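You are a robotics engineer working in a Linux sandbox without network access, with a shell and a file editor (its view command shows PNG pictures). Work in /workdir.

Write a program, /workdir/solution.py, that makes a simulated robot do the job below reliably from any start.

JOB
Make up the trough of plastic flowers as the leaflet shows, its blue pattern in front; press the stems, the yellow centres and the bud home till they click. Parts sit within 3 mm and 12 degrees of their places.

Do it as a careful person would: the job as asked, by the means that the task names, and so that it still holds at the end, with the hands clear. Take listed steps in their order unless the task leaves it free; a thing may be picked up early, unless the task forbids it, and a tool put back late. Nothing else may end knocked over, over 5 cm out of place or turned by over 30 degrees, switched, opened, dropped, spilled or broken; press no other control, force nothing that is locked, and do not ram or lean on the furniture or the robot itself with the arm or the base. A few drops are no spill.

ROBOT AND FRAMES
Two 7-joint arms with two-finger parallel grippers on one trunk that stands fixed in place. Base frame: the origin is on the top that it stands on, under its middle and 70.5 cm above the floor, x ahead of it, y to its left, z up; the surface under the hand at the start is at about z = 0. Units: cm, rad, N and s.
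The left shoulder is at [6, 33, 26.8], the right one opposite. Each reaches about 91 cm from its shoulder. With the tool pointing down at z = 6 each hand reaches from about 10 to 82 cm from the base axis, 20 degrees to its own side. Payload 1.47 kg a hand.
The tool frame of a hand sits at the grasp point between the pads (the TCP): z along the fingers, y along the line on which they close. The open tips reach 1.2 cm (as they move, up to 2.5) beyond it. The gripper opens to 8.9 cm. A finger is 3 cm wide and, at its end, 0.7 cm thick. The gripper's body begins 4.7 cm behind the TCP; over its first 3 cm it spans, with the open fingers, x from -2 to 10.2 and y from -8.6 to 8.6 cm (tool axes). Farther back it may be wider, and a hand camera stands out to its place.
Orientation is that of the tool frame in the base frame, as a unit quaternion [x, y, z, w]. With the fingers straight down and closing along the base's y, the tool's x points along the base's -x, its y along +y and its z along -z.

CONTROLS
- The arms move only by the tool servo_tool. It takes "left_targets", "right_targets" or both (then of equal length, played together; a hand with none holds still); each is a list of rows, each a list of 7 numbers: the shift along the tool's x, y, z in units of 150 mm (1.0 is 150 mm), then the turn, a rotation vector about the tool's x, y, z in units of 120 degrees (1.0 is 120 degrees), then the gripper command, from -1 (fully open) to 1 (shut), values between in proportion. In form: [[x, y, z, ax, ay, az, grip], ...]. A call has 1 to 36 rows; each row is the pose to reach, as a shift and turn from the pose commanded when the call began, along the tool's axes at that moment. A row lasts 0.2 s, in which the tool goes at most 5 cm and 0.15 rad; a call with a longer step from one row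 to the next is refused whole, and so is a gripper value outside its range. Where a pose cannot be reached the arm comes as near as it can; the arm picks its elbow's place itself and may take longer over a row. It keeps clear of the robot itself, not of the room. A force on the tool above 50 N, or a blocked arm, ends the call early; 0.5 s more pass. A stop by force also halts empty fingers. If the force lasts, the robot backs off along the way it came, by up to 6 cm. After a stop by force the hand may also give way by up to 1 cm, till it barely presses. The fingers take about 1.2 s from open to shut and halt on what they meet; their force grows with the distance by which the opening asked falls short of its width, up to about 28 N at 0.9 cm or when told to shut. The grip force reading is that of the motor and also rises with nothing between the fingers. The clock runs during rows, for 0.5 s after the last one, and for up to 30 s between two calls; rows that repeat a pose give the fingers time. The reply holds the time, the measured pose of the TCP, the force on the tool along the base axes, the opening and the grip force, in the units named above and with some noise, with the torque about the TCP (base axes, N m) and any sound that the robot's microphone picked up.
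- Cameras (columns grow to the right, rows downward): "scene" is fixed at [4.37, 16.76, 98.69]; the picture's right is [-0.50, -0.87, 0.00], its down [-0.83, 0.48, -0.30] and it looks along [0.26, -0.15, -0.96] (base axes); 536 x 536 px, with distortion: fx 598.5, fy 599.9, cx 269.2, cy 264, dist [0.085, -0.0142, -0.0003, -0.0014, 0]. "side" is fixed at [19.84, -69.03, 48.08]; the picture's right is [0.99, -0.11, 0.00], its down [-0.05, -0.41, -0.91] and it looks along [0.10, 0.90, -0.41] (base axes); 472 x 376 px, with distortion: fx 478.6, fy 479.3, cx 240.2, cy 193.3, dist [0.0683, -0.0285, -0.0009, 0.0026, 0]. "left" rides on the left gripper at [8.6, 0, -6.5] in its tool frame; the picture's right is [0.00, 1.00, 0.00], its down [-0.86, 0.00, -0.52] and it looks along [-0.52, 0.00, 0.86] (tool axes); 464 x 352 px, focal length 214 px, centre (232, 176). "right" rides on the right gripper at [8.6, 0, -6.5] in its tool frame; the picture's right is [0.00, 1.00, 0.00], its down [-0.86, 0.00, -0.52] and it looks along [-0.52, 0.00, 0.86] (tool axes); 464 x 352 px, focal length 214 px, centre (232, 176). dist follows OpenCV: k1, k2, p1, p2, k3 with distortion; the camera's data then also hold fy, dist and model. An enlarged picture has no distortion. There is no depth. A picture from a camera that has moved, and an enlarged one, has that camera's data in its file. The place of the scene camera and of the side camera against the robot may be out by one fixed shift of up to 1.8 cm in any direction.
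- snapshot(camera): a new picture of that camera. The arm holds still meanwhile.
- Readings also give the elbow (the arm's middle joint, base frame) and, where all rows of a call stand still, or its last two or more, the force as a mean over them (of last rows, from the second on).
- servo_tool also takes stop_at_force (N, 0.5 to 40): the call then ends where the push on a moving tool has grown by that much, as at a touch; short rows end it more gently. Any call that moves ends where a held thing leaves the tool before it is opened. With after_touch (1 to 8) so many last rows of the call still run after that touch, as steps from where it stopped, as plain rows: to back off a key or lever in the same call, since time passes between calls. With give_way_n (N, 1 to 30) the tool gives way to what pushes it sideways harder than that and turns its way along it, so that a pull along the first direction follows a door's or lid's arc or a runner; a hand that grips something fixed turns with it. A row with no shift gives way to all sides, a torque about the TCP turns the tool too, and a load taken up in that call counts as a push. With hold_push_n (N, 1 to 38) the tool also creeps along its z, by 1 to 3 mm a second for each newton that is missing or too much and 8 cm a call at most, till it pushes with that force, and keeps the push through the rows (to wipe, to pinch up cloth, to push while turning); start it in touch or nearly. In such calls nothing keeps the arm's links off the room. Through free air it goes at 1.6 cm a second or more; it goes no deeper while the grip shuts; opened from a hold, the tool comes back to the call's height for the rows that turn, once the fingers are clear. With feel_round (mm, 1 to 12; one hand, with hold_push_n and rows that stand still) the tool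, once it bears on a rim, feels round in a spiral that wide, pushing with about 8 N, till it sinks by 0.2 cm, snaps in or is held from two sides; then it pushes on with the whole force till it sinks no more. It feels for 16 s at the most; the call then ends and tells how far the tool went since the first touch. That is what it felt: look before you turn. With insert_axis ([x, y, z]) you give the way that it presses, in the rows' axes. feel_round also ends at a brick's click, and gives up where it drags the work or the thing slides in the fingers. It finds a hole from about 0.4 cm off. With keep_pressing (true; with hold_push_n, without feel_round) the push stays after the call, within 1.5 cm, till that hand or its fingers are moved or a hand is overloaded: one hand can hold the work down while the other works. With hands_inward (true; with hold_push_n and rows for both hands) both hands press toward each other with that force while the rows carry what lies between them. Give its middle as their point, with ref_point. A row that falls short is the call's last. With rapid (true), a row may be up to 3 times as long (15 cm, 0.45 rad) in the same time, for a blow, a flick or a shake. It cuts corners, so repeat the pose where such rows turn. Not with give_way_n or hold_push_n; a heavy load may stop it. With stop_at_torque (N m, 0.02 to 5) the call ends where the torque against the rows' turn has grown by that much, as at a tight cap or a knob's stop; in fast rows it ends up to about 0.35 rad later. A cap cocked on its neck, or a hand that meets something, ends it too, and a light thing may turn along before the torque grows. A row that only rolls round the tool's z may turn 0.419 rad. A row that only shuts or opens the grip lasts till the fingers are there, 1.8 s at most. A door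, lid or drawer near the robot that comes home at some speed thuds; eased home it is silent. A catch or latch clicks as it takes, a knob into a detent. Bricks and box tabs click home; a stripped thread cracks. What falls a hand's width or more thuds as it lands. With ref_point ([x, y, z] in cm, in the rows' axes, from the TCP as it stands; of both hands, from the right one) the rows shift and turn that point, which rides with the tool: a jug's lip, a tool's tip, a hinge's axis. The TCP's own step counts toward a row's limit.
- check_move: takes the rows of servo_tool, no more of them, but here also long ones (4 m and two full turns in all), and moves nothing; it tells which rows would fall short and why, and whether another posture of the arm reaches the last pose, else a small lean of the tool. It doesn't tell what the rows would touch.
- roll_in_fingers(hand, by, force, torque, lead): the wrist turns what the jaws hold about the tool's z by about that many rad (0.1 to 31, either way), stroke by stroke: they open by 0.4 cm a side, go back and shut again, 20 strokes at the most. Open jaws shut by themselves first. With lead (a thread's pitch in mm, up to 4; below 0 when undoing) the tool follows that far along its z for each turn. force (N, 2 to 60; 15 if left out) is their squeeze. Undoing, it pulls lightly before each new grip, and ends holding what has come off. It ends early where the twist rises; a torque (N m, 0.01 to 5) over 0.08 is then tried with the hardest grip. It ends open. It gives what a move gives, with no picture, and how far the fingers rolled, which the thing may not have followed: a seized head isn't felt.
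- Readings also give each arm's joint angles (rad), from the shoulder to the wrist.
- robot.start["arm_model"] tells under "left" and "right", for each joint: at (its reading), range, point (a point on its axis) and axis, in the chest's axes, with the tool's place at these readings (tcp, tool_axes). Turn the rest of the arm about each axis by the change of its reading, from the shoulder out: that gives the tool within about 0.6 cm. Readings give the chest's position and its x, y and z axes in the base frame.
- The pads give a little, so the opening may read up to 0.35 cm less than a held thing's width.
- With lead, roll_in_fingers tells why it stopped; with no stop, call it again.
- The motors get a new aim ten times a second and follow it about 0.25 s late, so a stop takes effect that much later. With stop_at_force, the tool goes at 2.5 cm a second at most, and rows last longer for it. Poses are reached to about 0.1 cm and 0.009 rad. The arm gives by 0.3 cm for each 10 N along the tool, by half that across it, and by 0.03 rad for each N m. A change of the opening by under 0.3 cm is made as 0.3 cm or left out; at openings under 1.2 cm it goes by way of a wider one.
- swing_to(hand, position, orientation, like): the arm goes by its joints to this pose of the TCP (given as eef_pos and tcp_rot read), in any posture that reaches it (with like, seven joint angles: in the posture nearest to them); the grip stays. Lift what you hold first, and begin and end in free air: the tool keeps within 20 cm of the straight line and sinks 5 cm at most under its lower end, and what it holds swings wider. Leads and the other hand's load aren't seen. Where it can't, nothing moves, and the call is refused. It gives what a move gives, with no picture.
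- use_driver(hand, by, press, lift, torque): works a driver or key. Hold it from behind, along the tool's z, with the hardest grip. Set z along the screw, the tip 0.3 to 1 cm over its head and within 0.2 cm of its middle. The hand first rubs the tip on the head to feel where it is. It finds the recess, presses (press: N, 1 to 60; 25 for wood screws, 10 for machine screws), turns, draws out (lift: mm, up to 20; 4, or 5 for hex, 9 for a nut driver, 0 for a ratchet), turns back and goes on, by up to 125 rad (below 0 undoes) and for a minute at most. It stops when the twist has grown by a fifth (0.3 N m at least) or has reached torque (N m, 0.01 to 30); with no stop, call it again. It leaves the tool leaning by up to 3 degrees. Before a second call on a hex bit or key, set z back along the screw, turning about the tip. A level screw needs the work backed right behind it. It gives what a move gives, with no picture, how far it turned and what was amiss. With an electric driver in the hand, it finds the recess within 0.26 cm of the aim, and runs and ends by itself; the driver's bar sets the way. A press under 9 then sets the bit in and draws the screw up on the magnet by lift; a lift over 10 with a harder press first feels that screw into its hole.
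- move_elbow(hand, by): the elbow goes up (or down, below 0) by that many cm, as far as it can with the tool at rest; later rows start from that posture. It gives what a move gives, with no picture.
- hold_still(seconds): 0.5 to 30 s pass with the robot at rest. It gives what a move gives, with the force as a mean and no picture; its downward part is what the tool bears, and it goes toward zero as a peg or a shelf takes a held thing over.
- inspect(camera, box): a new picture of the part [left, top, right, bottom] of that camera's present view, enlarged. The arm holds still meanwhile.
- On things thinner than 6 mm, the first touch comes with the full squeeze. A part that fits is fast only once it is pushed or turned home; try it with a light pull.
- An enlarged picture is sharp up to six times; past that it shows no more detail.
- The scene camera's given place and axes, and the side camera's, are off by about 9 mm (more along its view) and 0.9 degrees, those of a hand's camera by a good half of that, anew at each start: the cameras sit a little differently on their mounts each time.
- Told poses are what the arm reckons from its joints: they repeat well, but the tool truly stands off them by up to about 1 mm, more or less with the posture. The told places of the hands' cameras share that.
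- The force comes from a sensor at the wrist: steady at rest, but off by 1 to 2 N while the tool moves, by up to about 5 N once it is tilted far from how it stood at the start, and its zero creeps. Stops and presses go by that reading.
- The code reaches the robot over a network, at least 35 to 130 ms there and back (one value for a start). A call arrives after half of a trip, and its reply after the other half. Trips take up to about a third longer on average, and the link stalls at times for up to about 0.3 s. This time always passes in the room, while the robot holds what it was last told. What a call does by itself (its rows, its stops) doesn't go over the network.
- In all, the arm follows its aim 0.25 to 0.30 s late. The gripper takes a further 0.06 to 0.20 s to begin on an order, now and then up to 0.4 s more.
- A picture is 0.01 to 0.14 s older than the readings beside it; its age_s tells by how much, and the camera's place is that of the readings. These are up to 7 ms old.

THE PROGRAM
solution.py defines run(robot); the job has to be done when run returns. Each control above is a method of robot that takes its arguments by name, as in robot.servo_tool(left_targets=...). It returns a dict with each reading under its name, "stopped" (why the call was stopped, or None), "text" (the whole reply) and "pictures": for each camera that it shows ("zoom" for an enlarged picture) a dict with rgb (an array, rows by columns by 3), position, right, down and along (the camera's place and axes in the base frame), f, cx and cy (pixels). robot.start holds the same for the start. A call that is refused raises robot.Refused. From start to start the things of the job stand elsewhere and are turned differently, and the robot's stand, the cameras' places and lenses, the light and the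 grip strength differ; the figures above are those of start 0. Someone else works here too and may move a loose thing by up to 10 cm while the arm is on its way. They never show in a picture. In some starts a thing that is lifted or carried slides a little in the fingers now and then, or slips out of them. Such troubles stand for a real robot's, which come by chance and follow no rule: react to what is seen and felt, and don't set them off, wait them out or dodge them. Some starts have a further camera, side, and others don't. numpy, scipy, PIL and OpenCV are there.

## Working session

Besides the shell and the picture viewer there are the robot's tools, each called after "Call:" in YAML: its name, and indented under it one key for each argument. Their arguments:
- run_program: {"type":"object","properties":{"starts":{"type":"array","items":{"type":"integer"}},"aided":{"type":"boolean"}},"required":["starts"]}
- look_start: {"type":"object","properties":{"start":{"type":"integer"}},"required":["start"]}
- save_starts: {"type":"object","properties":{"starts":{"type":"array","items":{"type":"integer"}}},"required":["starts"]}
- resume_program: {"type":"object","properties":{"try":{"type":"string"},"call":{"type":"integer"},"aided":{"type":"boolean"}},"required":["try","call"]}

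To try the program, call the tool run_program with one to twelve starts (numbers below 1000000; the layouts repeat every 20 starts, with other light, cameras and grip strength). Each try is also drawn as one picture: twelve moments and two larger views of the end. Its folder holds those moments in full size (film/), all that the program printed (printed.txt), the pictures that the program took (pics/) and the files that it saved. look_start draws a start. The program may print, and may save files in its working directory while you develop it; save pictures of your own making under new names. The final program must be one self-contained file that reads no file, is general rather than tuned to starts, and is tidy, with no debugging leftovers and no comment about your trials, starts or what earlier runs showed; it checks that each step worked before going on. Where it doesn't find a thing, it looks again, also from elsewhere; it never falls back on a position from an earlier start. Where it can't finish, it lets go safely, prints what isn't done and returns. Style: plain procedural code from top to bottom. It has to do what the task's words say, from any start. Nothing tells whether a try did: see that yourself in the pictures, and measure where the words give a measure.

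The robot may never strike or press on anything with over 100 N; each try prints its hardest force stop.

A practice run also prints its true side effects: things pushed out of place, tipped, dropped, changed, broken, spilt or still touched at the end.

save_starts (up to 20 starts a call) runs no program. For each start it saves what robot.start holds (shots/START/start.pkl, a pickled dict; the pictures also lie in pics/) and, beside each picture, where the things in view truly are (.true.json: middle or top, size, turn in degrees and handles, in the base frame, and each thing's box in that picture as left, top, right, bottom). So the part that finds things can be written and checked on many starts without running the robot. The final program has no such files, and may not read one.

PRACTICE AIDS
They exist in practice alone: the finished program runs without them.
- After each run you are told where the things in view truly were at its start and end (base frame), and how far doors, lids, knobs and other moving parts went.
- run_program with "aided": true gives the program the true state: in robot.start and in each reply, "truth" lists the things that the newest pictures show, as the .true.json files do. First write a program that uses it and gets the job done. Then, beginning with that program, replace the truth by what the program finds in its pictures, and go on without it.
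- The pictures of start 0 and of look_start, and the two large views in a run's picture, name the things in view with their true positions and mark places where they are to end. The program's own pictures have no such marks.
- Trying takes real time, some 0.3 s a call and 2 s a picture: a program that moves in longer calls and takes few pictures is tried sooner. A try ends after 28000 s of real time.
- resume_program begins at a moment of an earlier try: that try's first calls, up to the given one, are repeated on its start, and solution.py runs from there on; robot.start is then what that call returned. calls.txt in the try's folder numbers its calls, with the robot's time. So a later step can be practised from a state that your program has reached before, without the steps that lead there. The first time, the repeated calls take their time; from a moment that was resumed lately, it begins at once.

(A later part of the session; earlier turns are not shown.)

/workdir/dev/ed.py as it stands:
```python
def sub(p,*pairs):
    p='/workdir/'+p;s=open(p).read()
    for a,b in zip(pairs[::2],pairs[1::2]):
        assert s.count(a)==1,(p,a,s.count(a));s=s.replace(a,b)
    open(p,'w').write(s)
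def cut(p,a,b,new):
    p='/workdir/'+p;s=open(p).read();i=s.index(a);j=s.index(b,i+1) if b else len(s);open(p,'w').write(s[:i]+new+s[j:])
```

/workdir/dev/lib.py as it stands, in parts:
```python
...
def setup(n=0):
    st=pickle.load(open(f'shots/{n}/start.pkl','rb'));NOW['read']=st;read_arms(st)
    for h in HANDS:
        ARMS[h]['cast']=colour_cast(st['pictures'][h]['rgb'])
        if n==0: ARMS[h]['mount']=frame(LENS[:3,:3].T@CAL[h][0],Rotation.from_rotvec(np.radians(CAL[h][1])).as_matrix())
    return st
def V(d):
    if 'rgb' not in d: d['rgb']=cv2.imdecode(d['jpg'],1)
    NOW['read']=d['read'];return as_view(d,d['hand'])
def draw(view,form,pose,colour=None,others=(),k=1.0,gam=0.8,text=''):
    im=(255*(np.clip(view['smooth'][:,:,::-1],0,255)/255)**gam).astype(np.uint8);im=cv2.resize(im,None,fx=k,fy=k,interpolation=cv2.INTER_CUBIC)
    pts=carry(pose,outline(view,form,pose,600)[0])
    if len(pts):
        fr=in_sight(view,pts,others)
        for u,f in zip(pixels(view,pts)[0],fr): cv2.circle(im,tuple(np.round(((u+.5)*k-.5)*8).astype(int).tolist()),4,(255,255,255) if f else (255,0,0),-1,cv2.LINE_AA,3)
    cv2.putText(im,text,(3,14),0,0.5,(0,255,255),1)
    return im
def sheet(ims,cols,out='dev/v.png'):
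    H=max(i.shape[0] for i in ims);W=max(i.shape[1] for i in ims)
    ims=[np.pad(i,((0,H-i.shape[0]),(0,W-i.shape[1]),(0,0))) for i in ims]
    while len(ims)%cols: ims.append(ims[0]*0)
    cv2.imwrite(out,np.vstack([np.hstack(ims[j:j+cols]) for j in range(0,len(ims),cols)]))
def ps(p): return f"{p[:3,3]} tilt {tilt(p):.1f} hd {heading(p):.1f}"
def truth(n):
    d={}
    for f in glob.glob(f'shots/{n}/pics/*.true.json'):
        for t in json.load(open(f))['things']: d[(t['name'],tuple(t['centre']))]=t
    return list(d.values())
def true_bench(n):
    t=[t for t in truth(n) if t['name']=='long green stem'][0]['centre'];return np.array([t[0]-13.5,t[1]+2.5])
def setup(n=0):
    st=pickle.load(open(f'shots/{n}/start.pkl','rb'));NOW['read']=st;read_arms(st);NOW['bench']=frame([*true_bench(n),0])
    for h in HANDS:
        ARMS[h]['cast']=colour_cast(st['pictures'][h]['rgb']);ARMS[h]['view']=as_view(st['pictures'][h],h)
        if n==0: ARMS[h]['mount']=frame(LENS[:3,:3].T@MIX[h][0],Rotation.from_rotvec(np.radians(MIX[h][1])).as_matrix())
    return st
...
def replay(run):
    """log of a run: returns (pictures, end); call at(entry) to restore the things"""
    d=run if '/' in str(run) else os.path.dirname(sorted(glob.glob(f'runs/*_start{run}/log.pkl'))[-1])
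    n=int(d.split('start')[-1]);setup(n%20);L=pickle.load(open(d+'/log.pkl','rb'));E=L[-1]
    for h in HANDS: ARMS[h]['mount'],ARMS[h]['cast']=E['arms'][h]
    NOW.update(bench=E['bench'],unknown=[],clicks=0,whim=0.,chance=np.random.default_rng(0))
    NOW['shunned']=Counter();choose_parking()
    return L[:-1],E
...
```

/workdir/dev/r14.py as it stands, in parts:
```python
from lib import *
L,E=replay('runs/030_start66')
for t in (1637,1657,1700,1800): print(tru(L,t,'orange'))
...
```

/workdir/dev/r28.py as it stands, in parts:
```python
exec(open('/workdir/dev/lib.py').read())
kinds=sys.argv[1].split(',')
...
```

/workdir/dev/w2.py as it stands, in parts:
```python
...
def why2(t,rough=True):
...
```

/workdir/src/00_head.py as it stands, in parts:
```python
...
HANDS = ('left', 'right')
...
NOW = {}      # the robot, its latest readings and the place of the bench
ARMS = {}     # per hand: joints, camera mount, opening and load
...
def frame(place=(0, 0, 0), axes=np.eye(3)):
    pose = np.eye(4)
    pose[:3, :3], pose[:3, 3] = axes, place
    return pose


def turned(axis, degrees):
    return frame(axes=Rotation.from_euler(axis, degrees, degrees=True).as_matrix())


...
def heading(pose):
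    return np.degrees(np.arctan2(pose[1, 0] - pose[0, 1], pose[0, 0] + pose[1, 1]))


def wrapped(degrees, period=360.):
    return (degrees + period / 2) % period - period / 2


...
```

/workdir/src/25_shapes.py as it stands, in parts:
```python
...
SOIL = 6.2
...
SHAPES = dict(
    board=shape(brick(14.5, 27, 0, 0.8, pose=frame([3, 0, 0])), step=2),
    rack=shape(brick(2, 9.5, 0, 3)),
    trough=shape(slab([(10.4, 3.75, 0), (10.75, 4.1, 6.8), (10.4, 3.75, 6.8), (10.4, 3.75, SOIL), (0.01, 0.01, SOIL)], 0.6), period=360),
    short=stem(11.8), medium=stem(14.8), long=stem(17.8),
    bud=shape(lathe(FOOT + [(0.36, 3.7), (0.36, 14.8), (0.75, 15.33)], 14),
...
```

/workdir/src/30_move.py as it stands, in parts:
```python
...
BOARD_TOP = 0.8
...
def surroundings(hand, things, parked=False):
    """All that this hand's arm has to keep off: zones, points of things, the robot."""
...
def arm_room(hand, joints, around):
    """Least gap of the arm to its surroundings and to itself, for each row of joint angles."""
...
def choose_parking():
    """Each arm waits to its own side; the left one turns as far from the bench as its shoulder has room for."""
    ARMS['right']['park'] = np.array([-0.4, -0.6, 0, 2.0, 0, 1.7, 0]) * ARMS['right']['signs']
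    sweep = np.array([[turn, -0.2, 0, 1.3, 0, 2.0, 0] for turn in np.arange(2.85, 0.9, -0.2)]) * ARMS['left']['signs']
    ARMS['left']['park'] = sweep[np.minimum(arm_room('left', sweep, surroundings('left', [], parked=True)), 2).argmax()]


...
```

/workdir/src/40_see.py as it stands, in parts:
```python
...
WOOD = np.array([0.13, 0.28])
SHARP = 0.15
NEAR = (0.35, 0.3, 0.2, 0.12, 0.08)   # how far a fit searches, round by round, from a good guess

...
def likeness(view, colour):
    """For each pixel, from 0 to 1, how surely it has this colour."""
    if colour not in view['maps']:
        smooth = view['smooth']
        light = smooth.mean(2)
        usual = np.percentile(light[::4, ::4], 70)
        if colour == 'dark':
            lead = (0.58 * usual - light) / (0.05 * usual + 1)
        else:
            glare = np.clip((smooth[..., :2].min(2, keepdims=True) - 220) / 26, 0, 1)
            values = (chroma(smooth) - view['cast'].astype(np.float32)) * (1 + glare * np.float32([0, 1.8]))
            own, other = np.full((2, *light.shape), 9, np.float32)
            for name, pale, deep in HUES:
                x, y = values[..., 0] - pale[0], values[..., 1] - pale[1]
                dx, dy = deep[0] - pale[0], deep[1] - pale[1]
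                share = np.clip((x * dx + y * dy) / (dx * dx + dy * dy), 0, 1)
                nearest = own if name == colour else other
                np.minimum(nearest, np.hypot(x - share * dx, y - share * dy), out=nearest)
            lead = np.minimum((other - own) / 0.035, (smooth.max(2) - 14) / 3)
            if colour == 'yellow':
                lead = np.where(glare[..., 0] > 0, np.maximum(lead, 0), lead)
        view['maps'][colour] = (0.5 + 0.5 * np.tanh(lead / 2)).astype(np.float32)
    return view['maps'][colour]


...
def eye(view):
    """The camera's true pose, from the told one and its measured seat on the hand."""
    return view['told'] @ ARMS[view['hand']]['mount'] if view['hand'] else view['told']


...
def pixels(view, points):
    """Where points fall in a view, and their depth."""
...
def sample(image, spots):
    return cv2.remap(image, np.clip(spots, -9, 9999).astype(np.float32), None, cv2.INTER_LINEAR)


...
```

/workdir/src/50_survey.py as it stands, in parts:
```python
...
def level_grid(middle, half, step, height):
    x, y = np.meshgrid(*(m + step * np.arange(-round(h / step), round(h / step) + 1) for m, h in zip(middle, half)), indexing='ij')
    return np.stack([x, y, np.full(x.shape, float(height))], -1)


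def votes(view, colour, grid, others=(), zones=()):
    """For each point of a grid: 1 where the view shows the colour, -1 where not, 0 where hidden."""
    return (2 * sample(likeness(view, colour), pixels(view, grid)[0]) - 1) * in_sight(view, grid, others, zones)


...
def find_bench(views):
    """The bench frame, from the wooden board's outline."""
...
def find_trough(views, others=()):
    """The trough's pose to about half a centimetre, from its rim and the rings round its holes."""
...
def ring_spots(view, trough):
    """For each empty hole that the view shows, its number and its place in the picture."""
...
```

View /workdir/dev/v2.png

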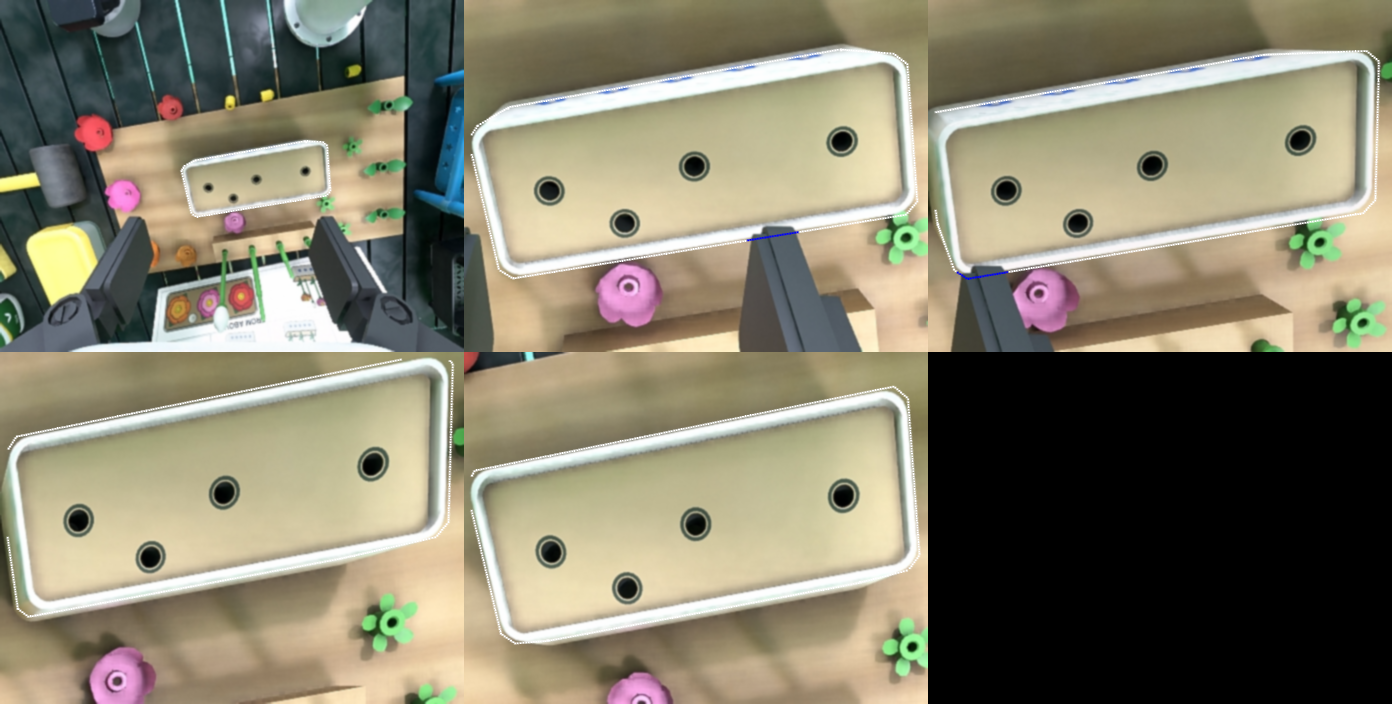

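```bash
cd /workdir; export OMP_NUM_THREADS=1 OPENBLAS_NUM_THREADS=1; cat > dev/q2.py <<'E'
exec(open('dev/lib.py').read())
L,E=replay('runs/033_start81')
vs=[V(d) for d in L[13:26]]
ring=vs[2::3];g,s=find_trough(ring);print(ps(g),s,ARMS['left']['cast'])
mt=cv2.matchTemplate
def m2(*a):
    r=mt(*a);print(round(r.max(),2),end=' ');return r
cv2.matchTemplate=m2
print([[k for k,_ in ring_spots(v,g)] for v in ring])
sheet([draw(v,SHAPES['trough'],g,gam=1) for v in vs[:1]+ring]+[cv2.resize(L[15]['rgb'][100:250,100:300,::-1],(464,348),interpolation=cv2.INTER_NEAREST)],3,'dev/v2.png')
E
python dev/q2.py
```

```text
[25.8 30.4  0.8] tilt 0.0 hd -96.0 9.760939598083496 [-0.064 -0.072]
0.7 0.48 0.41 0.44 0.53 0.46 0.44 0.43 0.67 0.31 0.0 0.55 0.57 0.29 0.62 0.44 [[], [], [], []]
```

View /workdir/dev/v2.png

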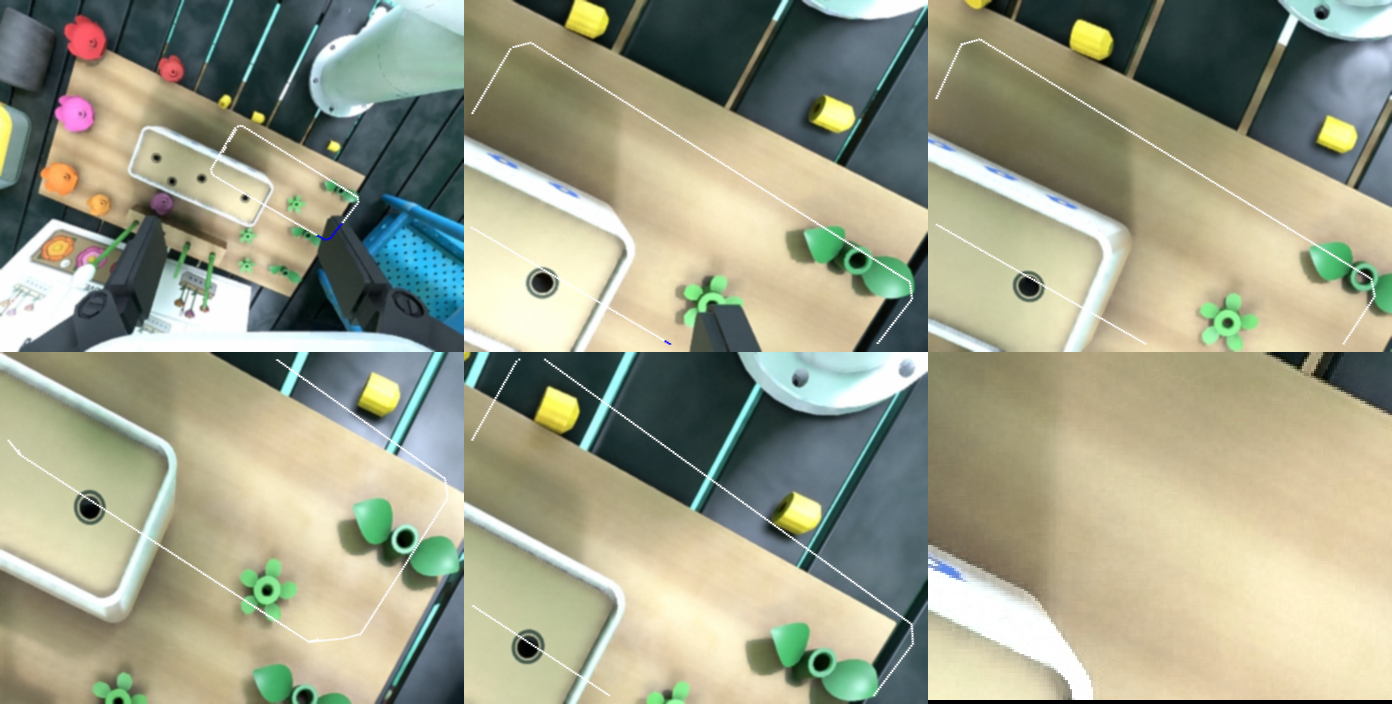

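```bash
cd /workdir; export OMP_NUM_THREADS=1 OPENBLAS_NUM_THREADS=1; cat > dev/q2.py <<'E'
exec(open('dev/lib.py').read())
for d in sorted(glob.glob('runs/03[03]_start*')):
    try: L,E=replay(d)
    except Exception as x: continue
    if len(L)<14: continue
    n=int(d.split('start')[1])%20;T=[t for t in truth(n) if 'trough' in t['name']][0];out=[]
    for h in HANDS: ARMS[h]['mount']=np.eye(4)
    NOW['bench']=frame([*true_bench(n),0]);vs=[V(L[0]),V(L[13])]
    for v in ([vs[0]],[vs[1]],vs):
        g,s=find_trough(v);out.append(f"{np.linalg.norm(g[:2,3]-T['centre'][:2]):.1f}/{wrapped(heading(g)-T['yaw']):.0f} s{s:.0f}")
    print(d[5:],*out,sep='   ')
E
python dev/q2.py
```

```text
030_start60   0.4/0 s56   0.6/0 s59   0.6/0 s52
030_start61   0.0/0 s55   0.2/0 s55   0.2/0 s54
030_start62   0.6/0 s55   0.6/0 s59   0.5/0 s49
030_start63   1.3/0 s51   0.6/0 s49   1.3/0 s39
030_start64   0.0/0 s52   0.2/0 s47   0.0/0 s48
030_start65   0.2/0 s56   0.4/0 s59   0.0/0 s45
030_start66   0.6/0 s39   0.2/0 s51   0.4/0 s32
030_start67   0.4/0 s41   0.2/0 s54   0.4/0 s47
030_start68   0.5/0 s48   0.2/0 s57   0.0/0 s41
030_start69   0.4/0 s39   0.4/0 s53   0.4/0 s46
030_start70   0.6/0 s41   0.8/0 s57   0.8/0 s22
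030_start71   0.8/0 s48   0.0/0 s53   0.5/0 s35
033_start72   0.2/0 s56   0.0/0 s48   0.2/0 s51
033_start73   0.8/0 s53   0.0/0 s53   0.6/0 s35
033_start74   0.4/0 s43   0.8/0 s57   7.9/0 s24
033_start75   0.2/-0 s29   0.2/-0 s54   0.2/-0 s42
033_start76   0.2/0 s43   0.4/0 s44   0.2/0 s43
033_start77   0.2/0 s50   0.5/0 s49   0.5/0 s30
033_start78   1.3/0 s53   0.9/0 s38   1.3/0 s27
033_start81   0.6/0 s31   14.8/-3 s23   0.6/0 s23
033_start84   0.4/0 s51   0.4/0 s44   0.4/0 s48
033_start87   0.8/0 s58   0.8/0 s54   0.8/0 s56
033_start89   0.2/0 s51   0.5/0 s56   0.2/0 s43
```

```bash
cd /workdir; export OMP_NUM_THREADS=1 OPENBLAS_NUM_THREADS=1; cat > dev/q2.py <<'E'
exec(open('dev/lib.py').read())
ims=[]
for d,k in (('runs/033_start81',13),('runs/033_start81',0),('runs/033_start75',0),('runs/033_start78',13)):
    L,E=replay(d)
    for h in HANDS: ARMS[h]['mount']=np.eye(4)
    v=V(L[k]);grid=level_grid(NOW['bench'][:2,3],(14,22),0.1,BOARD_TOP+SOIL)
    ims+=[np.clip(sample(v['smooth'],pixels(v,grid)[0]),0,255)[:,:,::-1].astype(np.uint8)]+[cv2.cvtColor((127+127*votes(v,c,grid)).astype(np.uint8),cv2.COLOR_GRAY2BGR) for c in('wood','dark')]
    print(v['cast'])
sheet(ims,3,'dev/v2.png')
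E
python dev/q2.py
```

```text
[-0.064 -0.072]
[-0.053 -0.052]
[-0.001  0.058]
[-0.029 -0.007]
```

View /workdir/dev/v2.png

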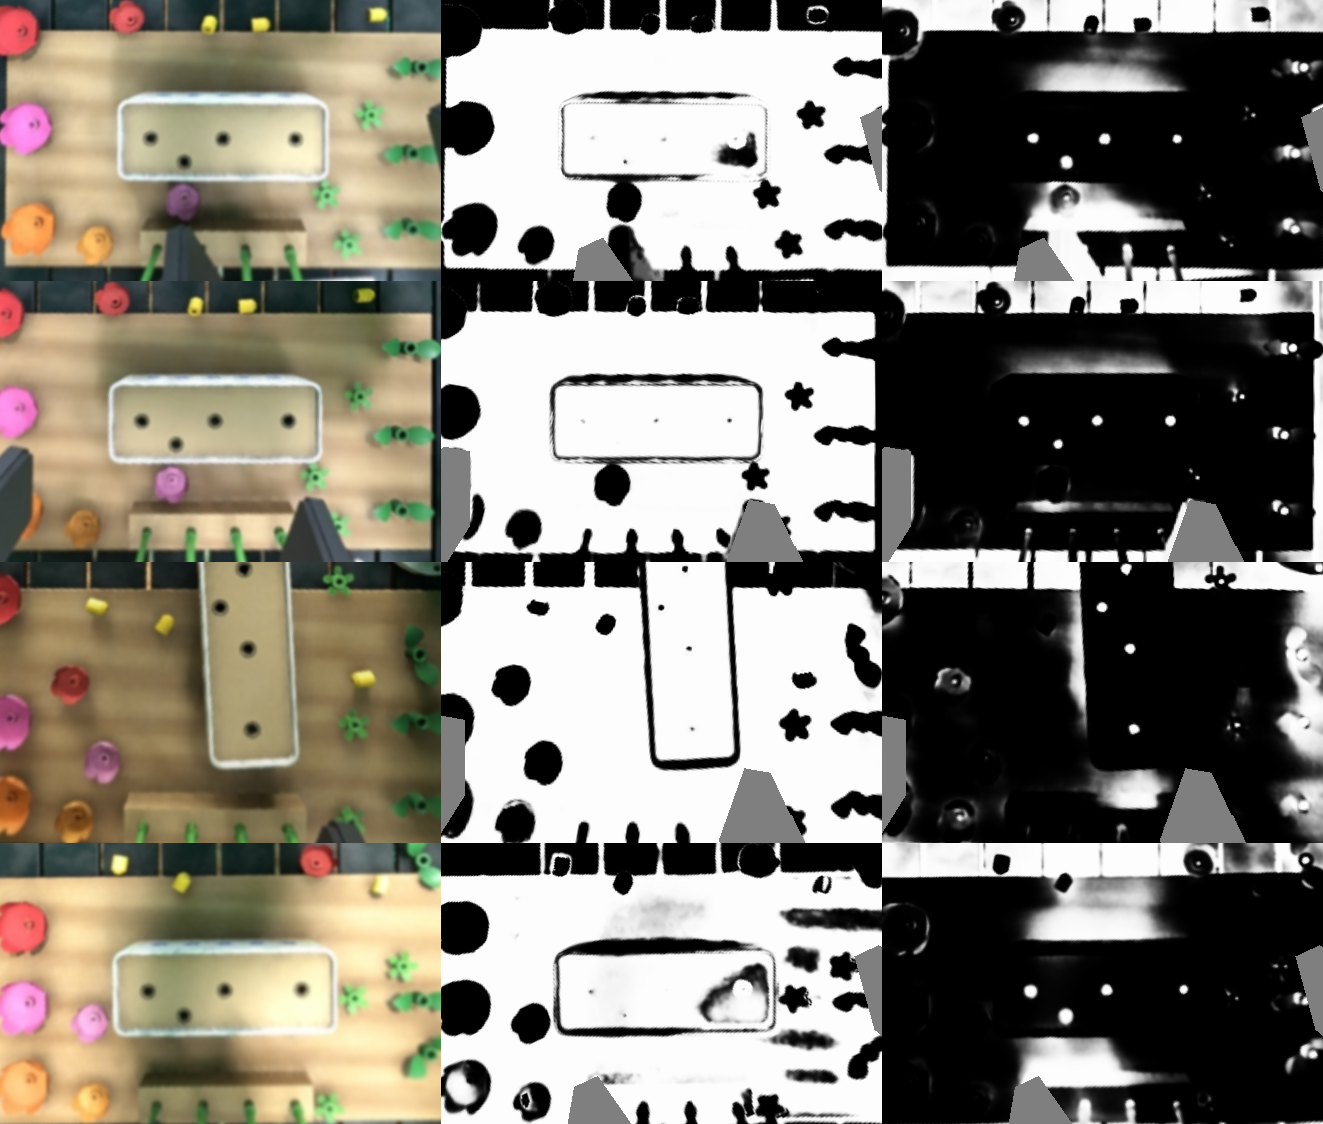

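```bash
cd /workdir; export OMP_NUM_THREADS=1 OPENBLAS_NUM_THREADS=1; python - <<'E'
exec(open('dev/ed.py').read())
sub('src/40_see.py','''            if colour == 'yellow':
''','''            if colour == 'wood':
                lead = np.minimum(lead, (WHITE - smooth[..., 2]) / 4)
            if colour == 'yellow':
''','SHARP = 0.15\n','WHITE = 205   # so much blue is only in what is white\nSHARP = 0.15\n')
E
cat > dev/q2.py <<'E'
exec(open('dev/lib.py').read())
for d in ['runs/030_start66','runs/030_start69','runs/033_start74','runs/033_start75','runs/033_start76','runs/033_start78','runs/033_start81','runs/033_start84']:
    L,E=replay(d)
    n=int(d.split('start')[1])%20;T=[t for t in truth(n) if 'trough' in t['name']][0];out=[]
    for h in HANDS: ARMS[h]['mount']=np.eye(4)
    NOW['bench']=frame([*true_bench(n),0])
    for k in (0,13):
      for WHITE in (300,215,200,185):
        v=[V(L[k])];g,s=find_trough(v);b=find_bench(v);out.append(f"{np.linalg.norm(g[:2,3]-T['centre'][:2]):.1f} s{s:.0f} b{np.linalg.norm(b[:2,3]-true_bench(n)):.1f}")
      out.append('|')
    print(d[5:],*out,sep='   ')
E
python dev/q2.py
```

```text
030_start66   0.6 s39 b0.4   0.7 s48 b0.4   0.7 s49 b0.4   0.7 s48 b0.4   |   0.2 s51 b0.6   0.2 s55 b0.6   0.2 s57 b0.6   0.2 s57 b0.6   |
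030_start69   0.4 s39 b0.5   0.4 s40 b0.5   0.4 s40 b0.5   0.4 s41 b0.5   |   0.4 s53 b0.9   0.4 s53 b0.9   0.4 s53 b0.9   0.4 s53 b0.9   |
033_start74   0.4 s43 b0.5   0.4 s44 b0.5   0.4 s44 b0.5   0.4 s44 b0.5   |   0.8 s57 b1.2   0.8 s57 b1.2   0.8 s57 b1.2   0.8 s57 b1.2   |
033_start75   0.2 s29 b2.1   0.2 s29 b2.1   0.2 s29 b2.1   0.2 s29 b2.1   |   0.2 s54 b0.6   0.2 s54 b0.6   0.2 s54 b0.6   0.2 s54 b0.6   |
033_start76   0.2 s43 b0.3   0.2 s43 b0.3   0.2 s43 b0.3   0.2 s43 b0.3   |   0.4 s44 b0.3   0.4 s44 b0.3   0.4 s44 b0.3   0.2 s44 b0.3   |
033_start78   1.3 s53 b1.8   1.3 s53 b1.8   1.3 s53 b1.8   1.3 s53 b1.8   |   0.9 s38 b0.6   0.9 s45 b0.6   0.9 s44 b0.6   0.8 s43 b0.6   |
033_start81   0.6 s31 b0.4   0.2 s42 b0.4   0.2 s45 b0.4   0.2 s47 b0.4   |   14.8 s23 b0.4   1.1 s43 b0.4   1.1 s43 b0.4   1.1 s41 b0.4   |
033_start84   0.4 s51 b0.3   0.4 s51 b0.3   0.4 s51 b0.3   0.4 s52 b0.3   |   0.4 s44 b1.1   0.4 s45 b1.1   0.4 s46 b1.1   0.4 s47 b1.1   |
```

```bash
cd /workdir; export OMP_NUM_THREADS=1 OPENBLAS_NUM_THREADS=1; cat > dev/q1.py <<'E'
exec(open('dev/why2.py').read())
seen=set()
print(np.arange(0.85,2.9,0.2))
for n in range(20):
    st=setup(n);b=tuple(true_bench(n).round(1))
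    if b in seen: continue
    seen.add(b);NOW['unknown']=[]
    for err in ((0,0,0),(-.9,-.8,-2),(-.9,-.8,2)):
        NOW['bench']=frame([b[0]+err[0],b[1]+err[1],0])@turned('z',err[2]);choose_parking()
        sweep=np.array([[turn,-0.2,0,1.3,0,2.0,0] for turn in np.arange(0.85,2.9,0.2)])*ARMS['left']['signs']
        print(n,*map(float,b),err,arm_room('left',sweep,surroundings('left',[],parked=True)).round(1),ARMS['left']['park'][0].round(2))
E
python dev/q1.py; grep -n "no free way" -B2 runs/03[0-3]*/notes.txt | cut -c1-170 | grep -v start79
```

```text
[0.85 1.05 1.25 1.45 1.65 1.85 2.05 2.25 2.45 2.65 2.85]
0 30.5 8.0 (0, 0, 0) [ 4.   4.   4.   3.6  2.   0.6 -0.3 -0.6 -0.1  1.   2.5] -2.85
0 30.5 8.0 (-0.9, -0.8, -2) [ 4.   4.   4.   3.3  1.8  0.4 -0.4 -0.6  0.1  1.3  2.7] -2.85
0 30.5 8.0 (-0.9, -0.8, 2) [ 4.   4.   3.3  1.7  0.2 -1.3 -2.4 -2.6 -1.8 -0.6  0.7] -1.25
1 30.5 18.0 (0, 0, 0) [4. 4. 4. 4. 4. 4. 4. 4. 4. 4. 4.] -2.85
1 30.5 18.0 (-0.9, -0.8, -2) [4. 4. 4. 4. 4. 4. 4. 4. 4. 4. 4.] -2.85
1 30.5 18.0 (-0.9, -0.8, 2) [4.  4.  4.  4.  4.  4.  4.  4.  4.  3.5 3.5] -2.85
3 30.5 13.0 (0, 0, 0) [4.  4.  4.  4.  4.  4.  3.6 2.6 2.  2.1 2.9] -2.85
3 30.5 13.0 (-0.9, -0.8, -2) [4.  4.  4.  4.  4.  4.  3.4 2.4 1.9 2.1 2.9] -2.85
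3 30.5 13.0 (-0.9, -0.8, 2) [ 4.   4.   4.   4.   4.   3.3  1.8  0.6 -0.1 -0.1  0.7] -1.85
4 25.5 23.0 (0, 0, 0) [4. 4. 4. 4. 4. 4. 4. 4. 4. 4. 4.] -2.85
4 25.5 23.0 (-0.9, -0.8, -2) [4. 4. 4. 4. 4. 4. 4. 4. 4. 4. 4.] -2.85
4 25.5 23.0 (-0.9, -0.8, 2) [4. 4. 4. 4. 4. 4. 4. 4. 4. 4. 4.] -2.85
5 25.5 8.0 (0, 0, 0) [ 4.   4.   3.8  2.4  0.8 -0.7 -2.  -3.1 -3.6 -3.2 -2.1] -1.45
5 25.5 8.0 (-0.9, -0.8, -2) [ 4.   4.   3.5  2.   0.4 -1.1 -2.4 -3.3 -3.6 -3.  -1.9] -1.25
5 25.5 8.0 (-0.9, -0.8, 2) [ 3.1  2.7  2.   1.  -0.6 -2.1 -3.5 -4.7 -4.9 -4.5 -3.9] -1.05
18 30.5 23.0 (0, 0, 0) [4. 4. 4. 4. 4. 4. 4. 4. 4. 4. 4.] -2.85
18 30.5 23.0 (-0.9, -0.8, -2) [4. 4. 4. 4. 4. 4. 4. 4. 4. 4. 4.] -2.85
18 30.5 23.0 (-0.9, -0.8, 2) [4. 4. 4. 4. 4. 4. 4. 4. 4. 4. 4.] -2.85
runs/030_start64/notes.txt-3-142 TEXT None ["left hand out of reach, approached as far as the arm can: row 1 (row 1: the arm would meet the robot's body; short by 1.6 cm 
runs/030_start64/notes.txt-4-143 TEXT None ["left hand out of reach, approached as far as the arm can: row 1 (row 1: the arm would meet the robot's body; short by 1.7 cm 
runs/030_start64/notes.txt:5:143 TROUBLE there is no free way for the left arm
--
runs/030_start64/notes.txt-7-175 TEXT None ["left hand out of reach, approached as far as the arm can: row 1 (row 1: the arm would meet the robot's body; short by 1.7 cm 
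runs/030_start64/notes.txt-8-176 TEXT None ["left hand out of reach, approached as far as the arm can: row 1 (row 1: the arm would meet the robot's body; short by 1.7 cm 
runs/030_start64/notes.txt:9:176 TROUBLE there is no free way for the left arm
--
runs/030_start64/notes.txt-13-330 TEXT None ["left hand out of reach, approached as far as the arm can: row 1 (row 1: the arm would meet the robot's body; short by 1.2 cm
runs/030_start64/notes.txt-14-330 TEXT None ["left hand out of reach, approached as far as the arm can: row 1 (row 1: the arm would meet the robot's body; short by 1.2 cm
runs/030_start64/notes.txt:15:330 TROUBLE there is no free way for the left arm
--
runs/030_start64/notes.txt-34-596 TEXT None ["left hand out of reach, approached as far as the arm can: row 1 (row 1: the arm would meet the robot's body; short by 1.3 cm
runs/030_start64/notes.txt-35-597 TEXT None ["left hand out of reach, approached as far as the arm can: row 1 (row 1: the arm would meet the robot's body; short by 1.3 cm
runs/030_start64/notes.txt:36:597 TROUBLE there is no free way for the left arm
--
runs/031_start1/notes.txt-92-222 TEXT None ['right hand out of reach, approached as far as the arm can: row 10 (row 10: the arm would meet the other arm; short by 1.8 cm 
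runs/031_start1/notes.txt-93-230 TEXT None ['right hand out of reach, approached as far as the arm can: row 1 (row 1: the arm would meet the other arm; short by 2.0 cm an
runs/031_start1/notes.txt:94:230 right 135 there is no free way for the right arm
--
runs/031_start1/notes.txt-100-381 TEXT None ['right hand out of reach, approached as far as the arm can: row 11 (row 11: the arm would meet the other arm; short by 2.0 cm
runs/031_start1/notes.txt-101-385 TEXT None ['right hand out of reach, approached as far as the arm can: row 6 (row 6: the arm would meet the other arm; short by 1.4 cm a
runs/031_start1/notes.txt:102:385 right 180 there is no free way for the right arm
--
runs/033_start77/notes.txt-168-1791 push 6 True [-1.8 -2.8 26.2] [ 0.05  0.09 -0.16]
runs/033_start77/notes.txt-169-1856 examine-centre s1.00 [16.44 11.26  0.81] d [-0.01 -0.04 -0.24] r [54. -4. -8.] T90
runs/033_start77/notes.txt:170:1856 TROUBLE there is no free way for the left arm
--
--
runs/033_start84/notes.txt-7-294 grasp-centre s1.00 w1.00 [-0.06  0.05  2.62] d [-0.01  0.04  0.05] r [-1. -0.  3.] gap 1.6
runs/033_start84/notes.txt-8-317 TEXT None ["left hand out of reach, approached as far as the arm can: row 2 (row 2: the arm would meet the robot's body; short by 1.8 cm 
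runs/033_start84/notes.txt:9:317 TROUBLE there is no free way for the left arm
```

```bash
cd /workdir; grep -E "TROUBLE|CHECK|TEXT|REFUSED|calyx|down|found" runs/033_start84/notes.txt | grep -v "grasp-\|SEAT" | cut -c1-230 | head -42
```

```text
175 CHECK right hand would fall short: row 2 (row 2: the arm would meet the robot's body; short by 0.6 cm and 0.0 rad; another posture of the arm reaches the last pose) [22.22 37.18 10.55]
186 CHECK right hand would fall short: row 2 (row 2: the arm would meet the robot's body; short by 0.4 cm and 0.0 rad; another posture of the arm reaches the last pose) [22.14 35.69 11.95]
317 TEXT None ["left hand out of reach, approached as far as the arm can: row 2 (row 2: the arm would meet the robot's body; short by 1.8 cm and 0.105 rad)"]
317 TROUBLE there is no free way for the left arm
470 found [] []
492 down [22.38  2.06  1.54] lean 0 yaw 0 [-0.2  0.1 -0.1]
531 down [22.28  2.57  1.53] lean 0 yaw 30 [-0.3  0.3  0.2]
603 down [21.97  2.06  0.81] lean 60 yaw 180 [ 0.4 -0.1 -0.6]
1166 down [33.44 38.03  0.81] lean -15 yaw 329 [-0.1 -0.4  0. ]
1304 examine-calyx s1.00 [39.41 38.04  1.34] d [ 0.04 -0.09 -0.04] r [-0.  0.  1.] T1
1311 GRIP calyx green left c7 lean -15 yaw 289 w3.35 gap 2.88 F14.8 [ 0.2 -0.1  0.2] off [-0.04  0.02 -0.  ] seat
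1347 examine-calyx s0.98 [25.46 30.48 13.2 ] d [-0.04 -0.03 -0.03] r [ 2.  1. -2.] T2
1386 examine-calyx s1.01 [33.12 43.91  1.35] d [ 0.03 -0.14 -0.03] r [-0.  0.  0.] T1
1392 GRIP calyx green left c7 lean 0 yaw 322 w3.35 gap 3.04 F17.9 [0.2 0.  0.1] off [ 0.03 -0.01  0.  ] seat
1428 examine-calyx s0.98 [25.53 15.64 16.22] d [ 0.03  0.08 -0.01] r [-0.  0. -0.] T1
1501 CHECK right hand would fall short: row 2, 3 (row 2: the arm would meet the robot's body; short by 2.5 cm and 0.0 rad; no clear posture reaches the last pose from here) [18.99 31.15 11.86]
1501 TROUBLE there is no hold for the green calyx
1607 found [] []
1644 examine-calyx s0.86 [15.82 30.72  1.38] d [0.02 0.   0.  ] r [ 0. -0. -0.] T0
1644 TROUBLE no green calyx is in sight and within reach
1782 found [] []
1782 TROUBLE no green calyx is in sight and within reach
1903 found [] []
1903 TROUBLE no green calyx is in sight and within reach
2040 found [] []
2040 TROUBLE no green calyx is in sight and within reach
2180 found [] []
2180 TROUBLE no green calyx is in sight and within reach
2305 found [] []
2305 TROUBLE no green calyx is in sight and within reach
2422 found [] []
2963 down [20.85  2.22  0.81] lean 60 yaw 195 [-2.6  0.8  3.3]
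```

```bash
cd /workdir; grep -E "TROUBLE|CHECK|TEXT|REFUSED|calyx|down" runs/033_start87/notes.txt | grep -v "grasp-\|SEAT" | cut -c1-260 | head -40
```

```text
113 TROUBLE the left hand cannot get over the bench
349 down [37.81 -6.    0.8 ] lean 60 yaw 0 [-0.7  1.6 -0.3]
761 TROUBLE the green leaf does not sit as it should
917 down [29.37 -3.94  0.8 ] lean -30 yaw 300 [-1.2 -0.7 -0.3]
1095 down [29.4  -3.97  0.8 ] lean -6 yaw 239 [0.8 0.3 0.7]
1247 TROUBLE the leaf does not go on
1260 TROUBLE the leaf has turned in the fingers
1378 down [29.41 -3.92  0.8 ] lean 8 yaw 147 [-1.2 -0.5 -0.5]
1514 examine-calyx s1.03 [37.84 29.68  1.38] d [ 0.12 -0.01 -0.  ] r [ 0. -0.  1.] T0
1521 GRIP calyx green right c6 lean 0 yaw 158 w3.35 gap 2.93 F27.0 [1.1 1.1 1.1] off [0.   0.   0.07] seat
1560 examine-calyx s0.99 [30.52 20.43 13.26] d [ 0.01 -0.02  0.03] r [-0. -1.  1.] T1
1580 examine-calyx s1.01 [44.46 28.    1.37] d [ 0.03  0.01 -0.01] r [-0.  0.  0.] T0
1588 GRIP calyx green right c5 lean -15 yaw 289 w3.35 gap 2.89 F15.2 [1.4 1.  1.2] off [ 0.02  0.05 -0.01] seat
1623 examine-calyx s0.98 [30.48  5.43 16.31] d [ 0.01 -0.04  0.08] r [ 0.  0. -1.] T1
1649 CHECK right hand would fall short: row 2 (row 2: the arm would meet the robot's body; short by 1.9 cm and 0.0 rad; no clear posture reaches the last pose from here; it does with the tool turned by [-0.087,  [17.   23.43  8.11]
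1671 CHECK right hand would fall short: row 2 (row 2: the arm would meet the robot's body; short by 1.9 cm and 0.0 rad; no clear posture reaches the last pose from here; it does with the tool turned by [0.244, 0 [17.12 23.59  8.17]
1684 CHECK right hand would fall short: row 2, 3 (row 2: the arm would meet the robot's body; short by 1.7 cm and 0.0 rad; no clear posture reaches the last pose from here; it does with the tool turned by [0.105 [16.05 22.03  7.24]
1695 examine-calyx s0.97 [17.82 23.65  0.58] d [ 0.11  0.01 -0.  ] r [ 0.  0. -0.] T0
1712 REFUSED swing_to was refused: it found no way there; nothing moved [ 0.65  0.68  0.94  1.83 -0.92  0.96  1.69] [ 0.8   0.56  0.74  1.86 -0.79  0.88  1.63]
1712 TROUBLE swing_to was refused: it found no way there; nothing moved
1860 REFUSED swing_to was refused: it found no way there; nothing moved [ 0.81  0.53  0.72  1.87 -0.79  0.88  1.62] [ 0.81  0.55  0.74  1.88 -0.81  0.88  1.64]
1860 TROUBLE swing_to was refused: it found no way there; nothing moved
1979 TEXT None ['right hand out of reach, approached as far as the arm can: row 5 (row 5: the arm would meet the other arm; short by 0.6 cm and 0.017 rad)']
1979 REFUSED swing_to was refused: it found no way there; nothing moved [ 0.74  0.56  0.81  1.88 -0.85  0.9   1.67] [ 0.81  0.55  0.74  1.88 -0.81  0.88  1.64]
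1979 TROUBLE swing_to was refused: it found no way there; nothing moved
2112 CHECK right hand would fall short: row 2, 3 (row 2: the arm would meet the robot's body; short by 1.5 cm and 0.0 rad; no clear posture reaches the last pose from here; it does with the tool turned by [-0.08 [18.54 23.76  6.76]
2135 CHECK right hand would fall short: row 2 (row 2: the arm would meet the robot's body; short by 2.5 cm and 0.0 rad; no clear posture reaches the last pose from here; it does with the tool turned by [0.244, 0 [16.33 23.12  9.87]
2143 CHECK right hand would fall short: row 2, 3 (row 2: the arm would meet the robot's body; short by 1.6 cm and 0.0 rad; no clear posture reaches the last pose from here; it does with the tool turned by [0.209 [18.58 23.69  6.8 ]
2222 REFUSED swing_to was refused: it found no way there; nothing moved [ 1.54 -0.32  0.19  2.92  2.61 -0.87  2.48] [ 2.39 -0.4  -0.55  2.97  2.42 -1.03  2.8 ]
2222 TROUBLE swing_to was refused: it found no way there; nothing moved
2401 REFUSED swing_to was refused: it found no way there; nothing moved [ 1.55 -0.32  0.17  2.92  2.61 -0.88  2.48] [ 2.39 -0.4  -0.55  2.97  2.42 -1.03  2.8 ]
2401 TROUBLE swing_to was refused: it found no way there; nothing moved
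2579 REFUSED swing_to was refused: it found no way there; nothing moved [ 1.5  -0.32  0.21  2.92  2.62 -0.87  2.46] [ 2.39 -0.4  -0.55  2.97  2.42 -1.03  2.8 ]
2579 TROUBLE swing_to was refused: it found no way there; nothing moved
2737 REFUSED swing_to was refused: it found no way there; nothing moved [ 1.51 -0.32  0.21  2.92  2.62 -0.87  2.47] [ 2.39 -0.4  -0.55  2.97  2.42 -1.03  2.8 ]
2737 TROUBLE swing_to was refused: it found no way there; nothing moved
3435 TROUBLE no hold for the centre could be settled on
3717 TROUBLE no hold for the centre could be settled on
3851 down [40.43 -6.88  1.6 ] lean 0 yaw 180 [ 0.3 -0.3 -0.1]
3903 down [40.87 -6.96  0.8 ] lean 60 yaw 0 [ 0.1  0.1 -0.2]
```

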